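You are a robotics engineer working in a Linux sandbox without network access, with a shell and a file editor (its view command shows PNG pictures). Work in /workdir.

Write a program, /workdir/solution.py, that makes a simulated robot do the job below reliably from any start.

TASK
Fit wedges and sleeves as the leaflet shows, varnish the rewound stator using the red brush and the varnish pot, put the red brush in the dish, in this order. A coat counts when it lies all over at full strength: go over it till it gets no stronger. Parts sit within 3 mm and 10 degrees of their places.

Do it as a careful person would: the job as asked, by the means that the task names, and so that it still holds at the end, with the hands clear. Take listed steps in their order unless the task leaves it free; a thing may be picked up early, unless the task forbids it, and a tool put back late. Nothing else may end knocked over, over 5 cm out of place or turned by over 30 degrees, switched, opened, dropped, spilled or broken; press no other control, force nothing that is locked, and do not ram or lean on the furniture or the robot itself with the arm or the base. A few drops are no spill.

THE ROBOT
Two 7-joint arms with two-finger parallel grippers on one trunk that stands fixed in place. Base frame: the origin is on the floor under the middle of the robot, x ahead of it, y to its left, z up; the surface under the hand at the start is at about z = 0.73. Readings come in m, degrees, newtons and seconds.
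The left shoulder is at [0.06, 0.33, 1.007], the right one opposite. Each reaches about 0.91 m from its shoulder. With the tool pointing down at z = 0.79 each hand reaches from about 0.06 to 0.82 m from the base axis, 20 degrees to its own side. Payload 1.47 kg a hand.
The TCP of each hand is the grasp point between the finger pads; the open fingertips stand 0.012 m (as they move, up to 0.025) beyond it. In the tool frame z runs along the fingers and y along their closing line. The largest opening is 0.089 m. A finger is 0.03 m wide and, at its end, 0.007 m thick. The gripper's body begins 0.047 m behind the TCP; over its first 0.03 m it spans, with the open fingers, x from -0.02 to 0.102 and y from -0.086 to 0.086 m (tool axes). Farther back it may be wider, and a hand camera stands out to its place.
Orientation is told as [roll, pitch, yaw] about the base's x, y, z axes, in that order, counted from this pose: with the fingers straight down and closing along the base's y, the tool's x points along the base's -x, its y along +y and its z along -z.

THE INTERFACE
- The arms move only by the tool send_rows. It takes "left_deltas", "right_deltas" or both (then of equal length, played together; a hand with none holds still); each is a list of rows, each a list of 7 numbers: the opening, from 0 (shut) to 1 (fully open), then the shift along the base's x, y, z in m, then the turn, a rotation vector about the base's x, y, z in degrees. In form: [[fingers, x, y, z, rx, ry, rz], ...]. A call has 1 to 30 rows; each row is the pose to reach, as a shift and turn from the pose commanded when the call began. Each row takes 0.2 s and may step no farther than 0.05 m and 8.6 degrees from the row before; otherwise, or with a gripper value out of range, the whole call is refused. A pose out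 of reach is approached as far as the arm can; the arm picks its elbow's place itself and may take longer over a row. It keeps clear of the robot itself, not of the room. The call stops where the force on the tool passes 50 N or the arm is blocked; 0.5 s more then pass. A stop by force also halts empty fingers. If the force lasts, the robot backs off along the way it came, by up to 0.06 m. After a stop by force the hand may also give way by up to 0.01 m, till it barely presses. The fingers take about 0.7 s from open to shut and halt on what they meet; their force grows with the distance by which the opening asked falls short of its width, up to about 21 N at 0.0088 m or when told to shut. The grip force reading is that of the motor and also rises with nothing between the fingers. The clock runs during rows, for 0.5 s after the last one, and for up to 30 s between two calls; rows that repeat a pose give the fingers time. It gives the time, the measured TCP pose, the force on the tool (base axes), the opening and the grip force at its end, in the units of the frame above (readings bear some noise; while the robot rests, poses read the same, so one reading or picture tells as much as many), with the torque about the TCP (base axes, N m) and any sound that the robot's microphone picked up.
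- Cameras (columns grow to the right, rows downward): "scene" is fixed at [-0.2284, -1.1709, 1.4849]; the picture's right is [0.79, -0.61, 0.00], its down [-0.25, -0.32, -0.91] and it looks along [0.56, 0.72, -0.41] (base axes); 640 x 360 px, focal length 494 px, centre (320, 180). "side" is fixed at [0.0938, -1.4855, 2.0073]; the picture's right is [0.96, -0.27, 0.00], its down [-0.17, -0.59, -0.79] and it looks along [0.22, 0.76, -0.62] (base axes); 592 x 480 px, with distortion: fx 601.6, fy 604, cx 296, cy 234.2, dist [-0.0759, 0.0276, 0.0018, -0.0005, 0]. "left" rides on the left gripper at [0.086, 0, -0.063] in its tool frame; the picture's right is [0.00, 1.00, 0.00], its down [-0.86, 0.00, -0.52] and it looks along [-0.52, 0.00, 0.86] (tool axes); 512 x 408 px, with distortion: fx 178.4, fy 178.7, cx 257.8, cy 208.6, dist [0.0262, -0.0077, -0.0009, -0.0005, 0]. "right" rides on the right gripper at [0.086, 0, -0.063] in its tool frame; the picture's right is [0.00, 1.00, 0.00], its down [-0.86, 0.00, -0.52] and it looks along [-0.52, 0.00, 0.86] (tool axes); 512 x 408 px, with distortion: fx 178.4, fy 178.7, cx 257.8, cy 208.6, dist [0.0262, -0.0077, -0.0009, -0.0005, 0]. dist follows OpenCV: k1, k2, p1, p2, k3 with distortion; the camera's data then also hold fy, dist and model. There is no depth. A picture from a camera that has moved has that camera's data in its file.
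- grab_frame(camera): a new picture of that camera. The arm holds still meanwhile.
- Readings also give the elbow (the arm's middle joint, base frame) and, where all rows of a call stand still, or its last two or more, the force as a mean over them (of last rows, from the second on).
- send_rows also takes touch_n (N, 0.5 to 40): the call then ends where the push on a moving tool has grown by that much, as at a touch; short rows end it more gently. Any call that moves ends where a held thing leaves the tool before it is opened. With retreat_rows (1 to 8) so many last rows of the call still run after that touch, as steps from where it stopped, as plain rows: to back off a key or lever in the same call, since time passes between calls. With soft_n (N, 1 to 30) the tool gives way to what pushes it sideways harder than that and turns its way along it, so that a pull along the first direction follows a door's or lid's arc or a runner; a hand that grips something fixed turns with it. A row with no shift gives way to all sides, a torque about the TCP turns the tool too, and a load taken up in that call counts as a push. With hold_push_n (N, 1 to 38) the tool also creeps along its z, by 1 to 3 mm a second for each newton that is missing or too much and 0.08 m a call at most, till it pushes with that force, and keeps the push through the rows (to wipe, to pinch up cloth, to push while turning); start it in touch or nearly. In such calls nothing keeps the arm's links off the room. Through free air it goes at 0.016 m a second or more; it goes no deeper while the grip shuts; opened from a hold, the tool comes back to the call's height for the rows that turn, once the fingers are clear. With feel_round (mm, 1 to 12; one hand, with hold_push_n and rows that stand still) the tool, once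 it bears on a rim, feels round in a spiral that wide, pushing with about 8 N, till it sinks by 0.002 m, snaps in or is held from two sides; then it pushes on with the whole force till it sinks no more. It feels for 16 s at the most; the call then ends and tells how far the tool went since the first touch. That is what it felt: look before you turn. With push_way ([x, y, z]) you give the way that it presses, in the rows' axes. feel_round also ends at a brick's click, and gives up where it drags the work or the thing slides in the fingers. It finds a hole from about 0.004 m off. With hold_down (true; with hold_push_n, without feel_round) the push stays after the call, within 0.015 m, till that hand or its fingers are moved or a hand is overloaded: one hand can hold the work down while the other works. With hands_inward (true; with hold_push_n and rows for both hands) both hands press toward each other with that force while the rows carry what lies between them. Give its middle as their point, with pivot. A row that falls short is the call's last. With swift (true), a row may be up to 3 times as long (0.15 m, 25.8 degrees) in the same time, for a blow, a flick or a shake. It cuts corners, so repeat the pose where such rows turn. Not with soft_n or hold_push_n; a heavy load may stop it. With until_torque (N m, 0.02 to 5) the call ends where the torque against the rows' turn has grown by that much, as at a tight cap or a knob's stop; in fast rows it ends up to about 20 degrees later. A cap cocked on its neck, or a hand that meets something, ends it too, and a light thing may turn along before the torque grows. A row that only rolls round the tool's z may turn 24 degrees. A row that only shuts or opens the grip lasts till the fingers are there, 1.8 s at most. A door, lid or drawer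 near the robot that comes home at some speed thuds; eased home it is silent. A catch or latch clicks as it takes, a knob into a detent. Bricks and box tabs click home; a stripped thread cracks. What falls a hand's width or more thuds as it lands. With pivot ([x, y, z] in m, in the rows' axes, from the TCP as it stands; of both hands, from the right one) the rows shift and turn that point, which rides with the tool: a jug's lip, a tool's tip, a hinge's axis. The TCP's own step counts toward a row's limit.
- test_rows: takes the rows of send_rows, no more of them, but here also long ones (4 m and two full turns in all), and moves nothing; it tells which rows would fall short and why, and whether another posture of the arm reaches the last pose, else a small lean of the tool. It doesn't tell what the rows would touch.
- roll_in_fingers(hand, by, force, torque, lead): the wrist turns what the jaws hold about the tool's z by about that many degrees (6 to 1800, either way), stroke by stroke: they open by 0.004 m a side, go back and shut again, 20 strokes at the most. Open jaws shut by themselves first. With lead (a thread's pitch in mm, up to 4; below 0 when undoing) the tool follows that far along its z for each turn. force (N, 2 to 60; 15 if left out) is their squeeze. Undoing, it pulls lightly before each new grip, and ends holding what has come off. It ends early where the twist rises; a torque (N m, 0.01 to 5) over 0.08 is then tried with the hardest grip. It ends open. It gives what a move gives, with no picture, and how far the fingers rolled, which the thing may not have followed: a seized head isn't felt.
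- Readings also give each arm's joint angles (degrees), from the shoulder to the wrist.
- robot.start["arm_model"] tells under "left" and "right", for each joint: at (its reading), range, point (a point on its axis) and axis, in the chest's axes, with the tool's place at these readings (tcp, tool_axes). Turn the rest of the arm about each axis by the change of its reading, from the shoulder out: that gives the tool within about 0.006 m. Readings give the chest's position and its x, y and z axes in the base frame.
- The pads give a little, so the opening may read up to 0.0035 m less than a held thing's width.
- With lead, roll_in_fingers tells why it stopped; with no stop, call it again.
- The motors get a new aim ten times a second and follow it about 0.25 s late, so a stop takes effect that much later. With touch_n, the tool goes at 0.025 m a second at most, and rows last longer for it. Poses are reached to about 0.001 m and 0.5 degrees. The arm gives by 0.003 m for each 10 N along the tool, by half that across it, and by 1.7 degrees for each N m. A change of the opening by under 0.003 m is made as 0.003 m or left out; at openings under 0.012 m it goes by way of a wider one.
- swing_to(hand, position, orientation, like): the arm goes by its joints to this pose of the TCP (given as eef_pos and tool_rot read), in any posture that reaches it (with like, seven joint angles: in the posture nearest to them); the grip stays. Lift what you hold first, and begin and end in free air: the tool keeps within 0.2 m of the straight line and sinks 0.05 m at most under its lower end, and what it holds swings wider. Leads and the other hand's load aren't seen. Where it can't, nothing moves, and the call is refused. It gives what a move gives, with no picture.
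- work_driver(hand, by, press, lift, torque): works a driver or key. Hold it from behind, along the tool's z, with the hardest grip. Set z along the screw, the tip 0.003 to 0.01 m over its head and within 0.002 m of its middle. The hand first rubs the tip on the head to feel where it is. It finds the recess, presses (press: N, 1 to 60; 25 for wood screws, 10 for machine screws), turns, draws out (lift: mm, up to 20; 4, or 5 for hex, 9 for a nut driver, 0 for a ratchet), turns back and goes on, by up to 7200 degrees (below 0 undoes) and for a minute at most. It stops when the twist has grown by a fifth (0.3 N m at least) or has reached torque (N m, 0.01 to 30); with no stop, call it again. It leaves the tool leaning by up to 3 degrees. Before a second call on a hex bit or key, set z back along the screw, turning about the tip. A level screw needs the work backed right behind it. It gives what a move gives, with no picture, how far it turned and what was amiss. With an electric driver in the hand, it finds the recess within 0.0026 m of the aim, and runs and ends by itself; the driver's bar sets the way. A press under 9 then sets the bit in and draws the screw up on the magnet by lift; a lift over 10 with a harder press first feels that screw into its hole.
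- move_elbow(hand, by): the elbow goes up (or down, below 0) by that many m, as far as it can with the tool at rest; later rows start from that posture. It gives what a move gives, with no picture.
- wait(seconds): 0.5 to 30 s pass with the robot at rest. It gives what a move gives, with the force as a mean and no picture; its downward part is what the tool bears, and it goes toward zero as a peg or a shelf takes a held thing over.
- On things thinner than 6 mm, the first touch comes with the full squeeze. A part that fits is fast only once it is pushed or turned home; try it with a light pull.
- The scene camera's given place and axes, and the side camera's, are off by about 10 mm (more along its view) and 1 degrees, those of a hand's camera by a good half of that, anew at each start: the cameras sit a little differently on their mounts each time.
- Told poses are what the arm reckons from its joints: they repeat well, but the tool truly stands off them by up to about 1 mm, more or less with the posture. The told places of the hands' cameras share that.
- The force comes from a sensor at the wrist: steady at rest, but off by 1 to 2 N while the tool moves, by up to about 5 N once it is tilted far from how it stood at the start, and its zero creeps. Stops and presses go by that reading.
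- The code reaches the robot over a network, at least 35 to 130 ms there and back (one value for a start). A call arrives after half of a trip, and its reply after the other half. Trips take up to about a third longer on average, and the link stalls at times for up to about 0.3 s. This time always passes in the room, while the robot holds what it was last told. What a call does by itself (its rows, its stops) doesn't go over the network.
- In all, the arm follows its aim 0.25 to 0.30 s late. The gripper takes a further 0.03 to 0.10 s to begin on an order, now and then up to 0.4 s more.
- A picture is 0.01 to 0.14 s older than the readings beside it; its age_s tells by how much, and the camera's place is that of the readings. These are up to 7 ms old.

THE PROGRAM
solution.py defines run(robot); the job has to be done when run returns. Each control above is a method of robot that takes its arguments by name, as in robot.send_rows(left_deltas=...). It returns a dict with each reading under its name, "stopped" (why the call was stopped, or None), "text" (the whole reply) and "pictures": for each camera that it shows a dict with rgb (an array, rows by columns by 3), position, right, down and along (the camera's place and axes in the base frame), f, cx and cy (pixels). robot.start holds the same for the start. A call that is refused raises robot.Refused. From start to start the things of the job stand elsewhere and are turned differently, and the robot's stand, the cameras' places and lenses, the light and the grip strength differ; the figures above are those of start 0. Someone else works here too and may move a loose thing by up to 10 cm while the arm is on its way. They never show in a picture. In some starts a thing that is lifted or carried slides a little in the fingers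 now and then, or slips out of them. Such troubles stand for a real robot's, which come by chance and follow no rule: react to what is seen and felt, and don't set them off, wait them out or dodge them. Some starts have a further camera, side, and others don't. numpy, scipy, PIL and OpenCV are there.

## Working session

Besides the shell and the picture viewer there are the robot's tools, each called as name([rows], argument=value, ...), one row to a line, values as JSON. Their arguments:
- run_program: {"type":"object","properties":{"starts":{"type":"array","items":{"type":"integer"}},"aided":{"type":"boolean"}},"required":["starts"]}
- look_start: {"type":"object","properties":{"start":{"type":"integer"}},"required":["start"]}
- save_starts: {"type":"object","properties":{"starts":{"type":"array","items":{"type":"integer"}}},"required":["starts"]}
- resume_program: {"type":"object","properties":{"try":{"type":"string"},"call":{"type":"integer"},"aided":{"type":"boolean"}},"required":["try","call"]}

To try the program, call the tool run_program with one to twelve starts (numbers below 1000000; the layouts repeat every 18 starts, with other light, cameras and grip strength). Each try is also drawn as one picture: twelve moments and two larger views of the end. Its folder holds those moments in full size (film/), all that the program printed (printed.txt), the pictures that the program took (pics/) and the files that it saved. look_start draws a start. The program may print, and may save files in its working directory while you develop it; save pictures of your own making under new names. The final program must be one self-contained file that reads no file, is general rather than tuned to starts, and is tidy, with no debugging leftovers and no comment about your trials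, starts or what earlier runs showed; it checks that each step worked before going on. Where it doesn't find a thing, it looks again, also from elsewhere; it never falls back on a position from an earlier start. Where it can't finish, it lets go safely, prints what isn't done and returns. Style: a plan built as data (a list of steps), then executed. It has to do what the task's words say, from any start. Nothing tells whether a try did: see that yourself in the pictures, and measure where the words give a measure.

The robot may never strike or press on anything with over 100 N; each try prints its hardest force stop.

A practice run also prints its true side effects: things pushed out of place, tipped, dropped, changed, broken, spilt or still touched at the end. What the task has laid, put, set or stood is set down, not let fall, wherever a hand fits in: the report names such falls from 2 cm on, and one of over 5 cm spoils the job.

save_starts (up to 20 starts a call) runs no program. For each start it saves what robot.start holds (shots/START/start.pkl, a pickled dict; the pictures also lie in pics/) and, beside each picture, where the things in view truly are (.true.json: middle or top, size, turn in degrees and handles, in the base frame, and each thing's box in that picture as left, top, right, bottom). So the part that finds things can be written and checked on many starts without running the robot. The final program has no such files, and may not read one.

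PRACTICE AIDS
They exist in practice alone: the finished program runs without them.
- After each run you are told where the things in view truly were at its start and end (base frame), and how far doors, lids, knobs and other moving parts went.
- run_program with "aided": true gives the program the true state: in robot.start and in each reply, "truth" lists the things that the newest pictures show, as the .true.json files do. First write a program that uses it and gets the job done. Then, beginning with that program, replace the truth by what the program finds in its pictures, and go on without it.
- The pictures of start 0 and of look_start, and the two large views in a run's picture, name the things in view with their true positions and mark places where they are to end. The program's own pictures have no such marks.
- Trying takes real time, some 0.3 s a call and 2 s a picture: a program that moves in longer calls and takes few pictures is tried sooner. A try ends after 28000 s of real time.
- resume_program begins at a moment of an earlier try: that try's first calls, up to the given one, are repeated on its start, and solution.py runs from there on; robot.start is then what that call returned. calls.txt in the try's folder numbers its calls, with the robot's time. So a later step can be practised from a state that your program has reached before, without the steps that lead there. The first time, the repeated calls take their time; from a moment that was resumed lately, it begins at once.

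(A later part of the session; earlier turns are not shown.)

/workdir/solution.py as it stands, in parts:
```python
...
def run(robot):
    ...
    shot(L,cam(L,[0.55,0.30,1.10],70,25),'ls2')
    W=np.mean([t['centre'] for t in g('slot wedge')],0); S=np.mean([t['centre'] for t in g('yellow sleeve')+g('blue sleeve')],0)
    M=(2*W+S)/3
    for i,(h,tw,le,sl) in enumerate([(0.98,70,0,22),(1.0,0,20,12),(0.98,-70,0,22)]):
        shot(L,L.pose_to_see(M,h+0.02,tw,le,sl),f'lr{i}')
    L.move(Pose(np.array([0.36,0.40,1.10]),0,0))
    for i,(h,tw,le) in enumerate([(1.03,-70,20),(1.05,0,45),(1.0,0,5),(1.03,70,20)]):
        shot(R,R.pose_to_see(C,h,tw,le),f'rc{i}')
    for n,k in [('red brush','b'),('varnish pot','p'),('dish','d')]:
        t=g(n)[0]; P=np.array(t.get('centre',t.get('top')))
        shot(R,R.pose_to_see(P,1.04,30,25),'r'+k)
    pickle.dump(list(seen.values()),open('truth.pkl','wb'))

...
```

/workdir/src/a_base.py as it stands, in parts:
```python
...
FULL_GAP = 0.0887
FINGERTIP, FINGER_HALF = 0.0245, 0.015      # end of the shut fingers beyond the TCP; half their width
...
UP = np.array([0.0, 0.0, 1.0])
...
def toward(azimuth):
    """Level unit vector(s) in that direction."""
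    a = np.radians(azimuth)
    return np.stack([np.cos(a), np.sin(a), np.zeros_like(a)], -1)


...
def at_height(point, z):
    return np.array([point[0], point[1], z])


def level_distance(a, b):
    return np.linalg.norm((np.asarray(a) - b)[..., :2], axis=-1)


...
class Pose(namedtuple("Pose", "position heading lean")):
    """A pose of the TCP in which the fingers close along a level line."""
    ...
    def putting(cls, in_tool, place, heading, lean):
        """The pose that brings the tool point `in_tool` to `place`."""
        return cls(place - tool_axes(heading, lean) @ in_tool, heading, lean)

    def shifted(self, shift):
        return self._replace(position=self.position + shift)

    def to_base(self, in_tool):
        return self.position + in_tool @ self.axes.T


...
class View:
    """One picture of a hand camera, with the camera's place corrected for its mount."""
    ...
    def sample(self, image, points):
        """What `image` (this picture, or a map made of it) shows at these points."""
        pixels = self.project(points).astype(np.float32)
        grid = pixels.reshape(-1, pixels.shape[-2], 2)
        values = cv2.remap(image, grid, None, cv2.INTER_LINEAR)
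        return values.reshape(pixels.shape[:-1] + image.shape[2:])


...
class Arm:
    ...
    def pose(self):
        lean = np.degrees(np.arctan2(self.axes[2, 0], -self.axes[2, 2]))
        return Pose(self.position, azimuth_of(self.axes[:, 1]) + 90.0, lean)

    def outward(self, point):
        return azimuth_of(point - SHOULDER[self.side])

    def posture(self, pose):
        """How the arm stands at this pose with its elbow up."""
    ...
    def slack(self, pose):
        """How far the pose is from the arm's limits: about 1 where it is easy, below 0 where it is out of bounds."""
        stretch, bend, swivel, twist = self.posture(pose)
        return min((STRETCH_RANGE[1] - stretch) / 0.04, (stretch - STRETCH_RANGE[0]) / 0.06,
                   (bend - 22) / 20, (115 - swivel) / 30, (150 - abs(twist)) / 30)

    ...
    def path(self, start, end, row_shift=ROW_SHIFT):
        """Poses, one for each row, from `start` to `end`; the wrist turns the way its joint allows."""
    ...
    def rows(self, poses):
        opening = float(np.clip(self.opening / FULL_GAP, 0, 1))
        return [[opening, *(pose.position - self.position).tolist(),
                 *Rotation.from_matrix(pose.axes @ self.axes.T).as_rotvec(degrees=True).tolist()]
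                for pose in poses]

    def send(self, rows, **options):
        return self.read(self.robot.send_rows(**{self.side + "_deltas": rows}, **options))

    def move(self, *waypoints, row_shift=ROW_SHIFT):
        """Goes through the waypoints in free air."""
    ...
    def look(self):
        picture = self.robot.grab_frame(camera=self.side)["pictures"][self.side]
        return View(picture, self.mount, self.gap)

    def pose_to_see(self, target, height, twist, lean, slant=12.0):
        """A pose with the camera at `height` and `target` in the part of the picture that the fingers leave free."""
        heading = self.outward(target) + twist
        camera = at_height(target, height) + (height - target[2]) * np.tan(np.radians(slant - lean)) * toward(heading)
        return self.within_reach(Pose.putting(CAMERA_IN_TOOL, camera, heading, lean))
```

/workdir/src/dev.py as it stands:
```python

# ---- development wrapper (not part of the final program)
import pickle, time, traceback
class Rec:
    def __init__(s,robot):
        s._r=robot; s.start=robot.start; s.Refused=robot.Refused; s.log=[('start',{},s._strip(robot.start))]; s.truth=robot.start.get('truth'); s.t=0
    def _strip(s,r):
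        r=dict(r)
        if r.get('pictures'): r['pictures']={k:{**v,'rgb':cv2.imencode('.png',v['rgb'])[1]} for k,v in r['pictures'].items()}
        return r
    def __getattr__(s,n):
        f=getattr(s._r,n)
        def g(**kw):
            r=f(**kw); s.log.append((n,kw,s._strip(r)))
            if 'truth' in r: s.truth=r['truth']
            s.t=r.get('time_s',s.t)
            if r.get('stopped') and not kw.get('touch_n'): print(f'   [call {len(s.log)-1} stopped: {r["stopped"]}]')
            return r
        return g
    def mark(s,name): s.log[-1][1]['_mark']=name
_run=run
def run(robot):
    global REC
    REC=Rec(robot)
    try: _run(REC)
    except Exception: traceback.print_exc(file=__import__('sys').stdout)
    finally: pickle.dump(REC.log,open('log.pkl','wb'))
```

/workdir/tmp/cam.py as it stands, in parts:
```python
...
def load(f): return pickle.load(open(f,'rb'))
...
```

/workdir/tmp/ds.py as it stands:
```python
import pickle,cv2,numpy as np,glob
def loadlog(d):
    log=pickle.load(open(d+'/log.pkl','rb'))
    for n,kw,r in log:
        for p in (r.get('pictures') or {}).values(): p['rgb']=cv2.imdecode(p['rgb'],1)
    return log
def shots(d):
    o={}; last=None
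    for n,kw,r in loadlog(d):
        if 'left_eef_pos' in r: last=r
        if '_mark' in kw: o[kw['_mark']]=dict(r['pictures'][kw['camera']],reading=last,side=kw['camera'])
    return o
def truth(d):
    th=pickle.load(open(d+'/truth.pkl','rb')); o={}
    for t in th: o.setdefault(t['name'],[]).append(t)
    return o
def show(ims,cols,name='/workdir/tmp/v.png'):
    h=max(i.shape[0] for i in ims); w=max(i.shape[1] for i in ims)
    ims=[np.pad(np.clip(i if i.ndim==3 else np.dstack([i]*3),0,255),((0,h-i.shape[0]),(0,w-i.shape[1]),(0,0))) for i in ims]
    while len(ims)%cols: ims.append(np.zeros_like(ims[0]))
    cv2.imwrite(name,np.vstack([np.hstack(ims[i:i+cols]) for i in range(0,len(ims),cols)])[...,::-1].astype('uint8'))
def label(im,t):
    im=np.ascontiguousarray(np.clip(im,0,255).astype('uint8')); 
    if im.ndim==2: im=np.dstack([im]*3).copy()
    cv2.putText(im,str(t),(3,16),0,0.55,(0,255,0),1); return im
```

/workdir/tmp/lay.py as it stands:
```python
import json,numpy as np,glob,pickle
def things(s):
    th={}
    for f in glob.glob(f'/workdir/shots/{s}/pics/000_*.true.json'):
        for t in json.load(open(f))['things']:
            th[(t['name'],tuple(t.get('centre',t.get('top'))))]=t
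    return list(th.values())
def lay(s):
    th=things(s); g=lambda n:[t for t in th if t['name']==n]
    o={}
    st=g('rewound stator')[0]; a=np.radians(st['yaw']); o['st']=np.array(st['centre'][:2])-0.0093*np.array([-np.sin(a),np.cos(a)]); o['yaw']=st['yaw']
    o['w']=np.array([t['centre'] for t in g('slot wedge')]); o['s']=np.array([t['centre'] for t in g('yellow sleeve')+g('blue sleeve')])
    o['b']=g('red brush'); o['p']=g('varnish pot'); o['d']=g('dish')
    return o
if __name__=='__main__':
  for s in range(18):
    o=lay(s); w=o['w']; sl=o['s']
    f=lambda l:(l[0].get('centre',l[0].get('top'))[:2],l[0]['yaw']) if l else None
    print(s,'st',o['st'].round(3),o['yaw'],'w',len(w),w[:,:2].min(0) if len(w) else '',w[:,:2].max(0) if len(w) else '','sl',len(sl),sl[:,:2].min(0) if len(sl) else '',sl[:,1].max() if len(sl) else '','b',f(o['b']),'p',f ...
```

```bash
cd /workdir
cd tmp; cat >> ds.py <<'E'
def alltruth(d):
    th={}
    for n,kw,r in pickle.load(open(d+'/log.pkl','rb')):
        for t in r.get('truth',[]): th.setdefault(t['name'],{})[tuple(t.get('centre',t.get('top')))]=t
    return {k:list(v.values()) for k,v in th.items()}
DIRS=sorted(glob.glob('/workdir/runs/01[56]_*'),key=lambda d:int(d.split('start')[1]))
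E
cat > k2.py <<'E'
import sys; sys.path.insert(0,'../src')
from ds import *
from a_base import *
from lay import lay
class Fake: pass
f=Fake(); f.start=pickle.load(open('../shots/0/start.pkl','rb')); A=Arm(f,'right')
tip=np.array([-0.115,0,0.018])
def rng(ok,hs):
    o=[];s=None
    for h,k in zip(hs,ok):
        if k and s is None: s=h
        if not k and s is not None: o.append((int(s),int(h-10))); s=None
    if s is not None: o.append((int(s),int(hs[-1])))
    return o
hs=np.arange(-150,151,10)
for s in range(18):
    o=lay(s); P=at_height(o['p'][0]['centre'],0.755); C=at_height(o['st'],0.846)
    for lean in (90,70):
        okp=[min(A.slack(Pose.putting(tip,P+UP*z,h,lean)) for z in(0,0.06,0.16))>0 for h in hs]
        okc=[min(A.slack(Pose.putting(tip,C+0.072*toward(a)+UP*z,h,lean)) for a in range(0,360,45) for z in (0,0.07))>0 for h in hs]
        print(s,lean,'pot',rng(okp,hs),'coil',rng(okc,hs),end='  |  ')
    print()
for d in DIRS: t=alltruth(d); print(d[-8:],[(x.get('top',x.get('centre')),x['yaw']) for x in t.get('dish',[])],list(t)[6:])
E
python k2.py
```

```text
0 90 pot [(-90, -60), (80, 100)] coil [(-60, -30), (110, 130)]  |  0 70 pot [(-100, -40), (50, 110)] coil [(-70, -10), (80, 140)]  |  
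1 90 pot [(-50, -40), (60, 60)] coil [(-50, -20), (90, 110)]  |  1 70 pot [(-50, -20), (40, 60)] coil [(-50, -10), (80, 120)]  |  
2 90 pot [(-30, -30), (60, 70)] coil []  |  2 70 pot [(-30, -10), (40, 60)] coil [(10, 10), (70, 70)]  |  
3 90 pot [(-60, -40), (80, 100)] coil []  |  3 70 pot [(-70, -20), (60, 110)] coil []  |  
4 90 pot [(-70, -40), (80, 110)] coil [(-30, -10), (110, 130)]  |  4 70 pot [(-80, -20), (60, 110)] coil [(-40, 0), (90, 130)]  |  
5 90 pot [] coil [(-40, -20), (80, 100)]  |  5 70 pot [] coil [(-40, -10), (70, 100)]  |  
6 90 pot [(-100, -70), (80, 100)] coil [(-40, -20), (90, 110)]  |  6 70 pot [(-110, -40), (50, 120)] coil [(-50, -10), (80, 110)]  |  
7 90 pot [(-60, -40), (60, 90)] coil [(-30, -10), (100, 120)]  |  7 70 pot [(-70, -30), (50, 90)] coil [(-40, 0), (80, 120)]  |  
8 90 pot [(-50, -40), (60, 70)] coil [(-40, -20), (90, 110)]  |  8 70 pot [(-60, -30), (50, 80)] coil [(-50, -10), (80, 120)]  |  
9 90 pot [(-90, -70), (80, 110)] coil [(-50, -30), (80, 100)]  |  9 70 pot [(-110, -40), (50, 120)] coil [(-50, -20), (70, 100)]  |  
10 90 pot [(-100, -70), (80, 110)] coil [(-50, -30), (80, 110)]  |  10 70 pot [(-110, -40), (50, 120)] coil [(-60, -20), (70, 110)]  |  
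11 90 pot [(-90, -60), (70, 100)] coil [(-20, -20), (80, 80)]  |  11 70 pot [(-100, -40), (50, 110)] coil [(-10, -10), (60, 70)]  |  
12 90 pot [(-100, -70), (70, 90)] coil [(-60, -30), (110, 130)]  |  12 70 pot [(-100, -40), (40, 100)] coil [(-70, -10), (80, 140)]  |  
13 90 pot [(-80, -50), (80, 110)] coil [(-50, -20), (100, 120)]  |  13 70 pot [(-90, -30), (50, 120)] coil [(-50, -10), (80, 130)]  |  
14 90 pot [(-100, -70), (80, 110)] coil [(-50, -30), (80, 100)]  |  14 70 pot [(-110, -40), (50, 120)] coil [(-50, -20), (70, 110)]  |  
15 90 pot [(-70, -50), (60, 90)] coil [(-50, -30), (100, 120)]  |  15 70 pot [(-80, -30), (50, 90)] coil [(-60, -10), (80, 120)]  |  
16 90 pot [(-80, -50), (50, 80)] coil [(-60, -30), (80, 100)]  |  16 70 pot [(-90, -40), (40, 90)] coil [(-60, -20), (70, 110)]  |  
17 90 pot [(-70, -50), (60, 90)] coil [(-30, -20), (80, 90)]  |  17 70 pot [(-80, -30), (50, 90)] coil [(-30, -10), (70, 90)]  |  
6_start0 [([0.6, -0.409, 0.734], -106.0), ([0.6, -0.409, 0.738], -106.0)] ['dish', 'drip sheet', 'leaflet']
5_start1 [([0.642, -0.426, 0.734], -64.0), ([0.642, -0.426, 0.738], -64.0)] ['dish']
6_start2 [] []
6_start3 [] []
6_start5 [([0.633, -0.392, 0.734], -66.0), ([0.633, -0.392, 0.738], -66.0)] ['dish', 'drip sheet']
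6_start6 [([0.742, -0.282, 0.734], 2.0), ([0.742, -0.282, 0.738], 2.0)] ['dish', 'drip sheet']
6_start7 [] []
6_start8 [([0.74, -0.353, 0.734], -114.0), ([0.74, -0.353, 0.738], -114.0)] ['dish', 'drip sheet', 'leaflet']
6_start9 [([0.65, -0.425, 0.734], -90.0), ([0.65, -0.425, 0.738], -90.0)] ['dish', 'drip sheet']
_start11 [([0.674, -0.43, 0.734], -90.0), ([0.674, -0.43, 0.738], -90.0)] ['dish', 'drip sheet']
_start12 [([0.619, -0.466, 0.734], -93.0), ([0.619, -0.466, 0.738], -93.0)] ['dish', 'drip sheet']
_start13 [] []
_start16 [([0.544, -0.445, 0.734], -93.0)] ['dish', 'drip sheet']
_start17 [([0.644, -0.427, 0.734], -69.0), ([0.644, -0.427, 0.738], -69.0)] ['dish', 'drip sheet', 'leaflet']
```

```bash
cd /workdir/tmp; cat > k3.py <<'E'
import sys; sys.path.insert(0,'../src')
from ds import *
from a_base import *
from lay import lay
class Fake: pass
f=Fake(); f.start=pickle.load(open('../shots/0/start.pkl','rb'))
hs=np.arange(-180,180,10)
L=[lay(s) for s in range(18)]
for side in('right','left'):
  A=Arm(f,side)
  for g,i,v in [(0,20,1),(0,30,1),(0,40,1),(15,10,1),(15,20,1),(15,30,1),(30,0,1),(30,10,1),(45,0,1),(45,0,-1),(35,0,-1)]:
    if side=='left' and (g,i) not in[(0,20),(0,30),(15,20)]: continue
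    tip=np.array([0,0,0.018])+0.12*np.array([-v*np.cos(np.radians(g)),0,np.sin(np.radians(g))]); lean=v*(90-g-i); out=[]
    for s,o in enumerate(L):
        P=at_height(o['p'][0]['centre'],0.755); C=at_height(o['st'],0.846)
        p=max(min(A.slack(Pose.putting(tip,P+UP*z,h,lean)) for z in(0,0.06)) for h in hs)
        c=max(min(A.slack(Pose.putting(tip,C+0.072*toward(a+A.outward(C))+UP*z,h,lean)) for a in range(0,360,90) for z in (0,0.03)) for h in hs)
        if min(p,c)<0.1: out.append(f'{s}:'+(f'p{p:.1f}' if p<.1 else '')+(f'c{c:.1f}' if c<.1 else ''))
    print(side,g,i,v,*out)
E
python k3.py
```

```text
right 0 20 1 2:c0.1 3:c-0.3 5:p-0.1
right 0 30 1 2:c-0.3 3:c-0.6 11:c-0.1
right 0 40 1 2:p-0.1c-0.9 3:c-1.4 11:c-0.5
right 15 10 1 3:c-0.1 5:p0.1
right 15 20 1 2:c-0.3 3:c-0.5 11:c0.0
right 15 30 1 2:p0.1c-0.8 3:c-1.4 11:c-0.5
right 30 0 1 3:c0.1
right 30 10 1 2:c-0.1 3:c-0.3
right 45 0 1 2:c-0.1 3:c-0.2
right 45 0 -1 2:c-0.1 3:c-0.2
right 35 0 -1 3:c-0.0
left 0 20 1 1:p-2.4 2:p-0.7 7:p-0.0 8:p-1.1 11:p-0.4 12:p-1.0 15:p-0.5 16:p-1.8 17:p-0.6
left 0 30 1 0:p-0.1 1:p-2.8 2:p-1.2 6:p-0.2 7:p-0.4 8:p-1.6 11:p-0.5 12:p-1.4 14:p0.0 15:p-0.8 16:p-2.3 17:p-1.0
left 15 20 1 1:p-2.4 2:p-0.8 6:p0.0 7:p-0.1 8:p-1.2 11:p-0.3 12:p-1.1 15:p-0.4 16:p-1.9 17:p-0.6
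```

```bash
cd /workdir/src; cat > x_paint.py <<'E'
def run(robot):
    L=Arm(robot,'left'); R=Arm(robot,'right'); L.opening=0
    C=np.array([0.4515,-0.0165,0.8455]); B=np.array([0.381,-0.341,0.737]); b=135.; P=np.array([0.621,-0.261,0.755])
    park=Pose(np.array([0.36,0.40,1.10]),0,0)
    def insp(n):
        L.move(L.pose_to_see(C,1.02,0,10)); L.look(); robot.mark(n); L.move(park)
    def J(): return robot.log[-1][2]['right_joint angles']
    def T(tag):
        R.look(); robot.mark(tag); R.send([[0,0,0,0,0,0,0]]*2)
        t=[t for t in robot.truth if t['name']=='red brush']
        print(tag,R.position,round(R.pose.lean,1),R.force,J(),*[(np.round((np.array(x['centre'])-R.position)@R.axes*1000,1),x['tilt']) for x in t])
    R.opening=0.045
    G=Pose(at_height(B-0.02*toward(b),0.7325+FINGERTIP),b+180,0)
    R.move(G.shifted(UP*0.3)); insp('o0')
    R.move(G.shifted(UP*0.03)); R.move(G,row_shift=0.01); T('pre'); R.opening=0; R.send([[0,0,0,0,0,0,0]]*3); print(R.gap); T('grip')
    R.move(G.shifted(UP*0.25)); T('up')
    tip=np.array([-0.098,0,0.0195])
    dip=Pose.putting(tip,P,80,60)
    R.move(dip.shifted(UP*0.2)); T('overpot'); R.move(dip.shifted(UP*0.05),dip); T('dip'); R.move(dip.shifted(UP*0.17))
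    at=lambda a,z,r=0.070: Pose.putting(tip,C+r*toward(a)+UP*z,105,70)
    R.move(at(0,0.08),at(0,0.01)); T('hover')
    s=R.send(R.rows(R.path(R.pose,at(0,-0.012),0.001)),touch_n=1.5); z=(R.pose.to_base(tip)-C)[2]; print(s,z,R.force)
    for k in range(2):
        z=(R.pose.to_base(tip)-C)[2]
        s=R.send(R.rows([at(k*90+a,z) for a in range(3,91,3)]),hold_push_n=2,push_way=[0,0,-1]); print(s,round((R.pose.to_base(tip)-C)[2],4),R.force)
    R.move(at(180,0.02)); T('after')
    R.move(at(180,z+0.002)); R.move(*[at(a,z+0.002) for a in range(184,241,4)]); print(R.force)
    R.move(*[at(a,z+0.006) for a in range(244,301,4)]); print(R.force)
    R.move(at(300,0.1),dip.shifted(UP*0.17)); insp('o1')
E
cat a_base.py x_paint.py dev.py > ../solution.py
```

```text
(no output)
```

run_program(starts=[0], aided=true)

```text
start 0: the program ran to its end; ended at 74 s after 38 calls; force stops 0; side effects: rw brush is still touched; picture: runs/017_start0/film.png
truly, at the start (base frame, m): slot wedge middle [0.538, 0.231, 0.768], turned 0.0 degrees; slot wedge middle [0.538, 0.195, 0.768], turned 0.0 degrees; slot wedge middle [0.578, 0.231, 0.768], turned 0.0 degrees; yellow sleeve middle [0.4, 0.249, 0.761], turned -90.0 degrees; blue sleeve middle [0.4, 0.177, 0.761], turned -90.0 degrees; yellow sleeve middle [0.4, 0.213, 0.761], turned -90.0 degrees; blue sleeve middle [0.4, 0.141, 0.761], turned -90.0 degrees; red brush middle [0.381, -0.341, 0.737], turned 135.0 degrees; rewound stator middle [0.454, -0.025, 0.812], turned -162.0 degrees; varnish pot middle [0.621, -0.261, 0.761], turned -121.0 degrees; dish top [0.6, -0.409, 0.734], turned -106.0 degrees
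truly, at the end (base frame, m): slot wedge middle [0.492, 0.231, 0.768], turned 0.0 degrees; slot wedge middle [0.492, 0.195, 0.768], turned 0.0 degrees; slot wedge middle [0.492, 0.159, 0.768], turned 0.0 degrees; slot wedge middle [0.538, 0.231, 0.768], turned 0.0 degrees; slot wedge middle [0.538, 0.195, 0.768], turned 0.0 degrees; slot wedge middle [0.538, 0.159, 0.768], turned 0.0 degrees; slot wedge middle [0.578, 0.231, 0.768], turned 0.0 degrees; slot wedge middle [0.578, 0.195, 0.768], turned 0.0 degrees; slot wedge middle [0.572, 0.159, 0.768], turned 0.0 degrees; yellow sleeve middle [0.4, 0.249, 0.761], turned -90.0 degrees; blue sleeve middle [0.4, 0.177, 0.761], turned -90.0 degrees; yellow sleeve middle [0.4, 0.213, 0.761], turned -90.0 degrees; blue sleeve middle [0.4, 0.141, 0.761], turned -90.0 degrees; red brush middle [0.628, -0.23, 1.003], turned -99.0 degrees; rewound stator middle [0.454, -0.025, 0.812], turned -162.0 degrees; varnish pot middle [0.621, -0.261, 0.761], turned -121.0 degrees
pre [ 0.3955 -0.3557  0.7571] -0.1 [ 0.1 -0.2  0.2] [-16.3, 2.9, 11.6, 156.4, -1.6, 20.8, 41.9] (array([-20.6,  -0.1,  19.1]), 0)
0.017
grip [ 0.3955 -0.3557  0.7571] -0.1 [ 0.2 -0.3  0. ] [-16.3, 2.9, 11.6, 156.4, -1.6, 20.8, 41.9] (array([-20.6,  -0.1,  19.1]), 0)
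up [ 0.3948 -0.3549  1.0072] -0.1 [ 0.1  0.  -0.3] [-16.8, -28.1, 10.5, 136.3, 5.3, 71.5, 35.8] (array([-19.6,  -0. ,  20.2]), 0)
overpot [ 0.6267 -0.2295  1.0493] 60.3 [ 0.6 -1.4 -1.1] [20.8, 18.5, -36.8, 99.7, 71.3, 85.7, -115.9] (array([-18. ,   0.5,  21.5]), 63)
dip [ 0.6273 -0.2294  0.8502] 60.0 [ 0.6 -1.6 -0.7] [16.7, 37.1, -31.3, 105.1, 82.6, 80.9, -136.9] (array([-18.8,   0.1,  21.9]), 63)
hover [ 0.5177 -0.0018  0.9544] 69.9 [ 0.5 -1.8 -0.8] [32.1, 24.7, -22.4, 108.4, 79.4, 85.3, -131.7] (array([-18. ,   0.1,  21.8]), 73)
stopped in row 11 (right hand): the force on the tool changed by as much as was asked; the commanded pose now lies on the row's line, as far along as the tool got 0.000967331272324401 [ 0.2 -1.3 -0.4]
None -0.0193 [ 0.3 -1.5 -1. ]
None -0.0295 [8.5 6.5 2.2]
after [ 0.3742 -0.0053  0.9601] 69.4 [ 0.2 -1.6 -1. ] [36.3, -1.3, -17.6, 139.3, 78.7, 71.7, -133.7] (array([-15.2,   0.8,   8.2]), 50)
[ 0.2 -1.5 -0.8]
[ 0.3 -1.9 -1.2]
```

```bash
cd /workdir; sed -n '/^def run/,$p' runs/011_start0/solution.py; cut -c1-200 runs/011_start0/printed.txt | tail -20; cd tmp; python - <<'E'
from ds import *
s=shots('../runs/017_start0')
ims=[label(cv2.resize(s[k]['rgb'][::-1,::-1][30:330,106:406],None,fx=1.6,fy=1.6,interpolation=cv2.INTER_CUBIC),k) for k in ['pre','up','dip','hover','after']]
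ims+=[label(cv2.resize(s[k]['rgb'][::-1,::-1][160:400,136:376],None,fx=2,fy=2,interpolation=cv2.INTER_CUBIC),k) for k in ['o0','o1']]
p=shots('../runs/016_start0')['rb']; ims.append(cv2.resize(p['rgb'][::-1,::-1][200:360,176:336],None,fx=3,fy=3,interpolation=cv2.INTER_CUBIC))
show(ims,4)
E
```

```text
def run(robot):
    L=Arm(robot,'left'); A=Arm(robot,'right'); A.g=0
    C=np.array([0.4515,-0.0165])
    R=yp(0,-45); tip=R.T@np.array([0.0216,0,-0.124])
    def at(x,y,z): return np.array([x,y,z])-R@tip
    L.go([0.47,0.25,1.1],yp(90,0),g=0)
    def look(n):
        L.camat([0.4515,0.0,1.0],yp(90,35)); L.camat([0.4515,0.0,1.0],yp(90,35)); L.pic(n); L.go([0.47,0.25,1.1],yp(90,35))
    def rp(a,r): return np.r_[C+r*np.array([np.cos(np.radians(a)),np.sin(np.radians(a))]),0]
    def ring(a,z,r=0.072): return at(*rp(a,r)[:2],z)
    def dip():
        A.go(at(0.621,-0.261,0.83),R); A.go(at(0.621,-0.261,0.755),R,hold=3); A.go(at(0.621,-0.261,0.91),R)
    def stroke(a0,a1,r,da,N):
        A.go(ring(a0,0.91,r),R); A.go(ring(a0,0.85,r),R); A.go(ring(a0,0.838,r),R,touch_n=1.5); print('touch',(A.p+R@tip).round(4),A.f)
        angs=np.arange(a0,a1+0.01,da)
        for i in range(0,len(angs)-1,30):
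            rows=[[0,*map(float,rp(a,r)-rp(angs[i],r)),0,0,0] for a in angs[i+1:i+31]]
            res=A.take(robot.send_rows(right_deltas=rows,hold_push_n=N,push_way=[0,0,-1])); print(res['stopped'],(A.p+R@tip-rp(angs[min(i+30,len(angs)-1)],r)).round(4),A.f,res['time_s']); tr(res)
        A.go(A.p+[0,0,0.065],R); A.pic('w'); A.go(at(0.621,-0.261,0.91),R)
    A.go(at(0.621,-0.261,0.91),R)
    look('o0')
    dip(); stroke(0,360,0.072,4,2); look('o1')
    print(A.last['text'][-300:])
    dip(); stroke(180,540,0.072,4,2); look('o2')
    dip(); stroke(90,450,0.072,4,2); look('o3')
right_joint angles: [11.9, -10.3, -6.5, 137.0, -29.8, 9.3, -147.3]
right_elbow: [0.0601, -0.3361, 1.3051]
right joints allow a turn about the tool's z of: [360.0, -30.0]
chest position: [0.0002, -0.0001, 1.007]
chest axes: [[1.0, 0.0, 0.0], [0.0, 1.0, 0.0], [0.0, 0.0, 1.0]]
stopped stopped in row 2 (right hand): the force on the tool changed by as much as was asked; the commanded pose now lies on the row's line, as far along as the tool got
touch [ 0.3796 -0.0158  0.8407] [ 0.1 -0.7  0. ]
None [-0.      0.001   0.8406] [-0.6 -1.   2.4] 96.7
[([0.489, -0.078, 0.923], -2.0, 92)]
None [0.000e+00 6.000e-04 8.403e-01] [ 0.8 -1.4  2. ] 103.3
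[([0.489, 0.047, 0.923], -4.0, 92)]
None [-3.000e-04  4.000e-04  8.404e-01] [0.2 0.7 1.7] 110.0
[([0.381, -0.015, 0.923], 6.0, 93)]
touch [0.4518 0.0552 0.8386] [ 0.3 -0.4 -1.1]
None [-3.000e-04  1.100e-03  8.368e-01] [-0.4  0.4  1.8] 136.6
[([0.391, -0.051, 0.923], 12.0, 93)]
None [-1.000e-04  1.000e-04  8.371e-01] [ 0.1 -1.4  2. ] 143.2
[([0.516, -0.052, 0.923], 3.0, 93)]
None [-4.000e-04 -1.000e-04  8.371e-01] [ 1.1 -0.9  1.7] 149.8
[([0.453, 0.056, 0.923], 4.0, 93)]
```

View /workdir/tmp/v.png

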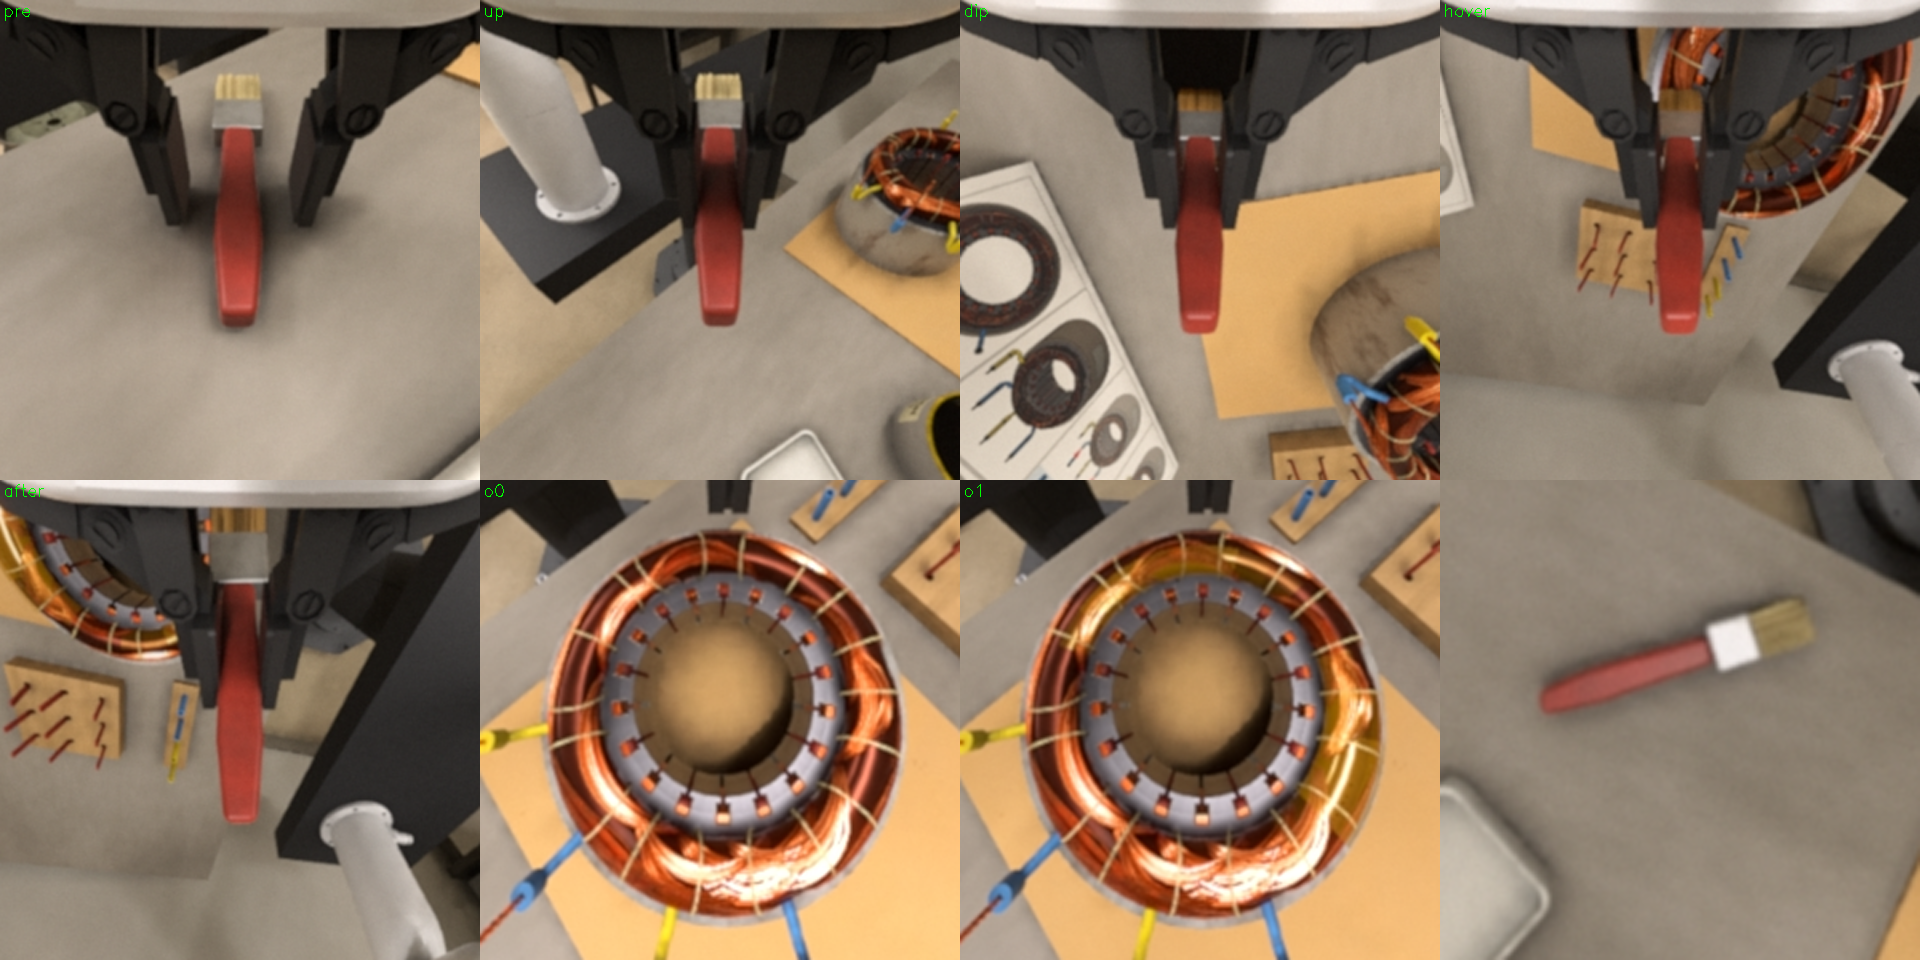

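```bash
cd /workdir/src; cat > x_torque.py <<'E'
def run(robot):
    R=Arm(robot,'right')
    def T():
        R.look(); R.send([[R.opening/FULL_GAP,0,0,0,0,0,0]]*2)
        t=[t for t in robot.truth if t['name']=='red brush'][0]; return np.array(t['centre']),t['yaw'],t['tilt']
    B=np.array([0.381,-0.341,0.737]); b=135.
    for back,lean,flip in [(0.03,0,1),(0.04,0,1),(0.05,0,1),(0.06,0,1),(0.04,-20,1),(0.04,45,-1),(0.05,45,-1)]:
        R.opening=0.045
        corner=np.array([-FINGER_HALF*np.sign(lean),0,FINGERTIP])
        G=Pose.putting(corner,at_height(B-back*toward(b),0.7315),b+180*(flip>0),lean)
        if lean==-20: G=G.shifted(0.012*toward(b+180))
        R.move(G.shifted(UP*0.15)); R.move(G.shifted(UP*0.03)); R.move(G,row_shift=0.01); R.opening=0; R.send([[0,0,0,0,0,0,0]]*3); gap=R.gap
        tip=(B+0.078*toward(b)-R.position)@R.axes
        R.move(G.shifted(UP*0.06)); t0=T()
        H=lambda z: Pose.putting(tip,at_height(B+0.078*toward(b),z),G.heading,lean+flip*12)
        R.move(H(0.76),H(0.741)); R.send([[0,0,0,0,0,0,0]]*2); f0=R.force; fs=[]
        for k in range(10):
            R.send([[0,0,0,-0.0015,0,0,0]]*2); fs.append(round((R.force-f0)[2],1))
            if fs[-1]>6: break
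        print(back,lean,gap,'lifted tilt',t0[2],'lever',round(level_distance(R.position,B+0.078*toward(b)),3),*fs,T()[2])
        R.move(G.shifted(UP*0.03)); R.move(G.shifted(UP*0.004),row_shift=0.01); R.opening=0.045; R.send([[0.5,0,0,0,0,0,0]]*3); R.move(G.shifted(UP*0.15)); B,b,_=T()
E
cat a_base.py x_torque.py dev.py > ../solution.py
```

```text
(no output)
```

run_program(starts=[0], aided=true)

```text
start 0: the program ran to its end; ended at 211 s after 190 calls; force stops 0; side effects: none; picture: runs/018_start0/film.png
truly, at the start (base frame, m): slot wedge middle [0.538, 0.231, 0.768], turned 0.0 degrees; slot wedge middle [0.538, 0.195, 0.768], turned 0.0 degrees; slot wedge middle [0.578, 0.231, 0.768], turned 0.0 degrees; yellow sleeve middle [0.4, 0.249, 0.761], turned -90.0 degrees; blue sleeve middle [0.4, 0.177, 0.761], turned -90.0 degrees; yellow sleeve middle [0.4, 0.213, 0.761], turned -90.0 degrees; blue sleeve middle [0.4, 0.141, 0.761], turned -90.0 degrees; red brush middle [0.381, -0.341, 0.737], turned 135.0 degrees; rewound stator middle [0.454, -0.025, 0.812], turned -162.0 degrees; varnish pot middle [0.621, -0.261, 0.761], turned -121.0 degrees; dish top [0.6, -0.409, 0.734], turned -106.0 degrees
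truly, at the end (base frame, m): yellow sleeve middle [0.4, 0.249, 0.761], turned -90.0 degrees; blue sleeve middle [0.4, 0.177, 0.761], turned -90.0 degrees; yellow sleeve middle [0.4, 0.213, 0.761], turned -90.0 degrees; blue sleeve middle [0.4, 0.141, 0.761], turned -90.0 degrees; red brush middle [0.385, -0.34, 0.737], turned 135.0 degrees; rewound stator middle [0.454, -0.025, 0.812], turned -162.0 degrees; varnish pot middle [0.621, -0.261, 0.761], turned -121.0 degrees; dish top [0.6, -0.409, 0.734], turned -106.0 degrees; dish middle [0.6, -0.409, 0.738], turned -106.0 degrees; drip sheet middle [0.505, -0.04, 0.732], turned -90.0 degrees
0.03 0 0.018 lifted tilt 0 lever 0.102 -0.1 -0.2 -0.3 -0.4 -0.3 -0.3 -0.2 0.5 0.2 0.2 9
0.04 0 0.018 lifted tilt 0 lever 0.112 -0.1 0.0 -0.1 -0.2 -0.2 -0.3 0.4 0.0 0.4 0.7 9
0.05 0 0.018 lifted tilt 0 lever 0.121 0.3 -0.2 0.0 -0.2 0.1 0.0 0.6 0.8 0.6 1.1 9
0.06 0 0.018 lifted tilt 0 lever 0.13 0.1 0.1 0.1 0.3 0.2 -0.1 0.2 1.0 1.1 1.2 9
0.04 -20 0.018 lifted tilt 0 lever 0.116 0.0 0.0 0.4 0.3 0.2 0.3 0.5 0.9 0.7 1.0 9
0.04 45 0.0177 lifted tilt 0 lever 0.118 -0.1 -0.3 -0.2 -0.3 0.0 -0.2 1.2 1.0 1.8 1.6 9
0.05 45 0.018 lifted tilt 0 lever 0.127 -0.5 -0.3 -0.3 -0.4 -0.2 0.3 1.0 0.4 1.0 1.0 9
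```

```bash
cd /workdir
cd src; cat > x_paint.py <<'E'
def run(robot):
    L=Arm(robot,'left'); R=Arm(robot,'right'); L.opening=0
    C=np.array([0.4515,-0.0165,0.8455]); B=np.array([0.381,-0.341,0.737]); b=135.; P=np.array([0.621,-0.261,0.755])
    park=Pose(np.array([0.36,0.40,1.10]),0,0)
    def insp(n):
        L.move(L.pose_to_see(C,1.02,0,10)); L.look(); robot.mark(n); L.move(park)
    def J(): return robot.log[-1][2]['right_joint angles']
    def T(tag):
        R.look(); robot.mark(tag); R.send([[0,0,0,0,0,0,0]]*2)
        t=[t for t in robot.truth if t['name']=='red brush']
        print(tag,R.position,round(R.pose.lean,1),R.force,*[(np.round((np.array(x['centre'])-R.position)@R.axes*1000,1),x['tilt']) for x in t])
    R.opening=0.045
    G=Pose(at_height(B-0.055*toward(b),0.7315+FINGERTIP),b+180,0)
    R.move(G.shifted(UP*0.3)); insp('o0')
    R.move(G.shifted(UP*0.03)); R.move(G,row_shift=0.01); R.opening=0; R.send([[0,0,0,0,0,0,0]]*3)
    R.move(G.shifted(UP*0.25)); T('up')
    tip=np.array([-0.133,0,0.0185])
    dip=Pose.putting(tip,P,80,70)
    R.move(dip.shifted(UP*0.2)); R.move(dip.shifted(UP*0.05),dip); T('dip'); R.move(dip.shifted(UP*0.17))
    at=lambda a,z,r=0.070: Pose.putting(tip,C+r*toward(a)+UP*z,115,88)
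    R.move(at(0,0.08),at(0,0.01)); T('hover')
    for a0,z in [(0,0.012),(60,0.008),(120,0.005),(180,0.003),(240,0.0015),(300,0.0)]:
        R.move(at(a0,0.02),at(a0,z+0.003)); R.move(at(a0,z)); out=[]
        for k in range(2):
            R.move(*[at(a0+20*k+a,z) for a in range(4,21,4)]); out+=[round((R.pose.to_base(tip)-C)[2]*1000,1),R.force]
        print(z,*out)
        R.move(at(a0+40,0.02))
    T('after')
    R.move(at(340,0.004))
    for k in range(8):
        R.send([[0,0,0,-0.001,0,0,0]]*2); print(round((R.pose.to_base(tip)-C)[2]*1000,1),R.force[2],end='; ')
        if R.force[2]>1.5: break
    R.move(at(300,0.1),dip.shifted(UP*0.17)); insp('o1')
E
cat a_base.py x_paint.py dev.py > ../solution.py
```

```text
(no output)
```

run_program(starts=[0], aided=true)

```text
start 0: the program ran to its end; ended at 96 s after 64 calls; force stops 0; side effects: rw brush is still touched; picture: runs/019_start0/film.png
truly, at the start (base frame, m): slot wedge middle [0.538, 0.231, 0.768], turned 0.0 degrees; slot wedge middle [0.538, 0.195, 0.768], turned 0.0 degrees; slot wedge middle [0.578, 0.231, 0.768], turned 0.0 degrees; yellow sleeve middle [0.4, 0.249, 0.761], turned -90.0 degrees; blue sleeve middle [0.4, 0.177, 0.761], turned -90.0 degrees; yellow sleeve middle [0.4, 0.213, 0.761], turned -90.0 degrees; blue sleeve middle [0.4, 0.141, 0.761], turned -90.0 degrees; red brush middle [0.381, -0.341, 0.737], turned 135.0 degrees; rewound stator middle [0.454, -0.025, 0.812], turned -162.0 degrees; varnish pot middle [0.621, -0.261, 0.761], turned -121.0 degrees; dish top [0.6, -0.409, 0.734], turned -106.0 degrees
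truly, at the end (base frame, m): slot wedge middle [0.492, 0.231, 0.768], turned 0.0 degrees; slot wedge middle [0.492, 0.195, 0.768], turned 0.0 degrees; slot wedge middle [0.492, 0.159, 0.768], turned 0.0 degrees; slot wedge middle [0.538, 0.231, 0.768], turned 0.0 degrees; slot wedge middle [0.538, 0.195, 0.768], turned 0.0 degrees; slot wedge middle [0.538, 0.159, 0.768], turned 0.0 degrees; slot wedge middle [0.578, 0.231, 0.768], turned 0.0 degrees; slot wedge middle [0.578, 0.195, 0.768], turned 0.0 degrees; slot wedge middle [0.572, 0.159, 0.768], turned 0.0 degrees; yellow sleeve middle [0.4, 0.249, 0.761], turned -90.0 degrees; blue sleeve middle [0.4, 0.177, 0.761], turned -90.0 degrees; yellow sleeve middle [0.4, 0.213, 0.761], turned -90.0 degrees; blue sleeve middle [0.4, 0.141, 0.761], turned -90.0 degrees; red brush middle [0.627, -0.233, 0.997], turned -100.0 degrees; rewound stator middle [0.454, -0.025, 0.812], turned -162.0 degrees; varnish pot middle [0.621, -0.261, 0.761], turned -121.0 degrees
up [ 0.4196 -0.3794  1.0057] 0.1 [ 0.3  0.  -0.1] (array([-55.2,  -0.3,  18.6]), 0)
dip [ 0.6257 -0.233   0.8862] 69.8 [ 0.8 -1.8 -1.2] (array([-53.7,   0.4,  19.8]), 71)
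hover [ 0.5277 -0.0294  0.9885] 88.3 [-0.1 -2.  -1.6] (array([-53.9,   0.2,  19.7]), 90)
0.012 12.2 [ 0.2 -2.4 -1.5] 11.1 [ 0.1 -1.8 -1.6]
0.008 8.0 [ 0.2 -1.8 -1.7] 7.7 [-0.2 -2.  -1.6]
0.005 5.0 [-0.1 -2.  -1.4] 5.2 [-0.2 -1.8 -1.7]
0.003 3.0 [ 0.  -1.6 -1.6] 2.8 [ 0.  -1.7 -1.4]
0.0015 1.5 [ 0.2 -1.8 -1.5] 1.6 [-0.1 -2.  -1.8]
0.0 -0.5 [-0.2 -2.1 -1.7] 0.3 [-0.3 -2.  -1.9]
after [ 0.5229 -0.0531  0.9987] 87.8 [-0.2 -2.  -1.7] (array([-54. ,   0.7,  19.6]), 89)
3.0 -1.4; 2.0 -1.3; 2.1 -1.5; 1.1 -1.1; -0.2 -1.2; -1.3 -1.7; -1.5 1.1; -1.5 3.0;
```

```bash
cd /workdir/tmp; cat > pv.py <<'E'
import sys; sys.path.insert(0,'../src')
from ds import *
from a_base import *
s=shots(sys.argv[1]); he=np.load('he0.npy')[:6]; C=np.array([0.4515,-0.0165,0.842])
a=np.arange(-10,370,0.25); r=np.arange(0.045,0.1,0.0003); G=C+r[:,None,None]*toward(a)[None]
ims=[View(s[k],he,0).sample(s[k]['rgb'],G).astype(float) for k in sys.argv[2:]]
f=lambda i:(i[...,1]-i[...,2])/(i[...,0]+10)
out=ims+[np.dstack([np.clip(128+400*(f(i)-f(ims[0])),0,255)]*3) for i in ims[1:]]
out=[label(o,'') for o in out]
for o in out:
    for x in range(0,361,60): cv2.putText(o,str(x),(int((x+10)*4),12),0,.45,(0,255,0),1)
show(out,1)
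E
python pv.py ../runs/019_start0 o0 o1
```

```text
(no output)
```

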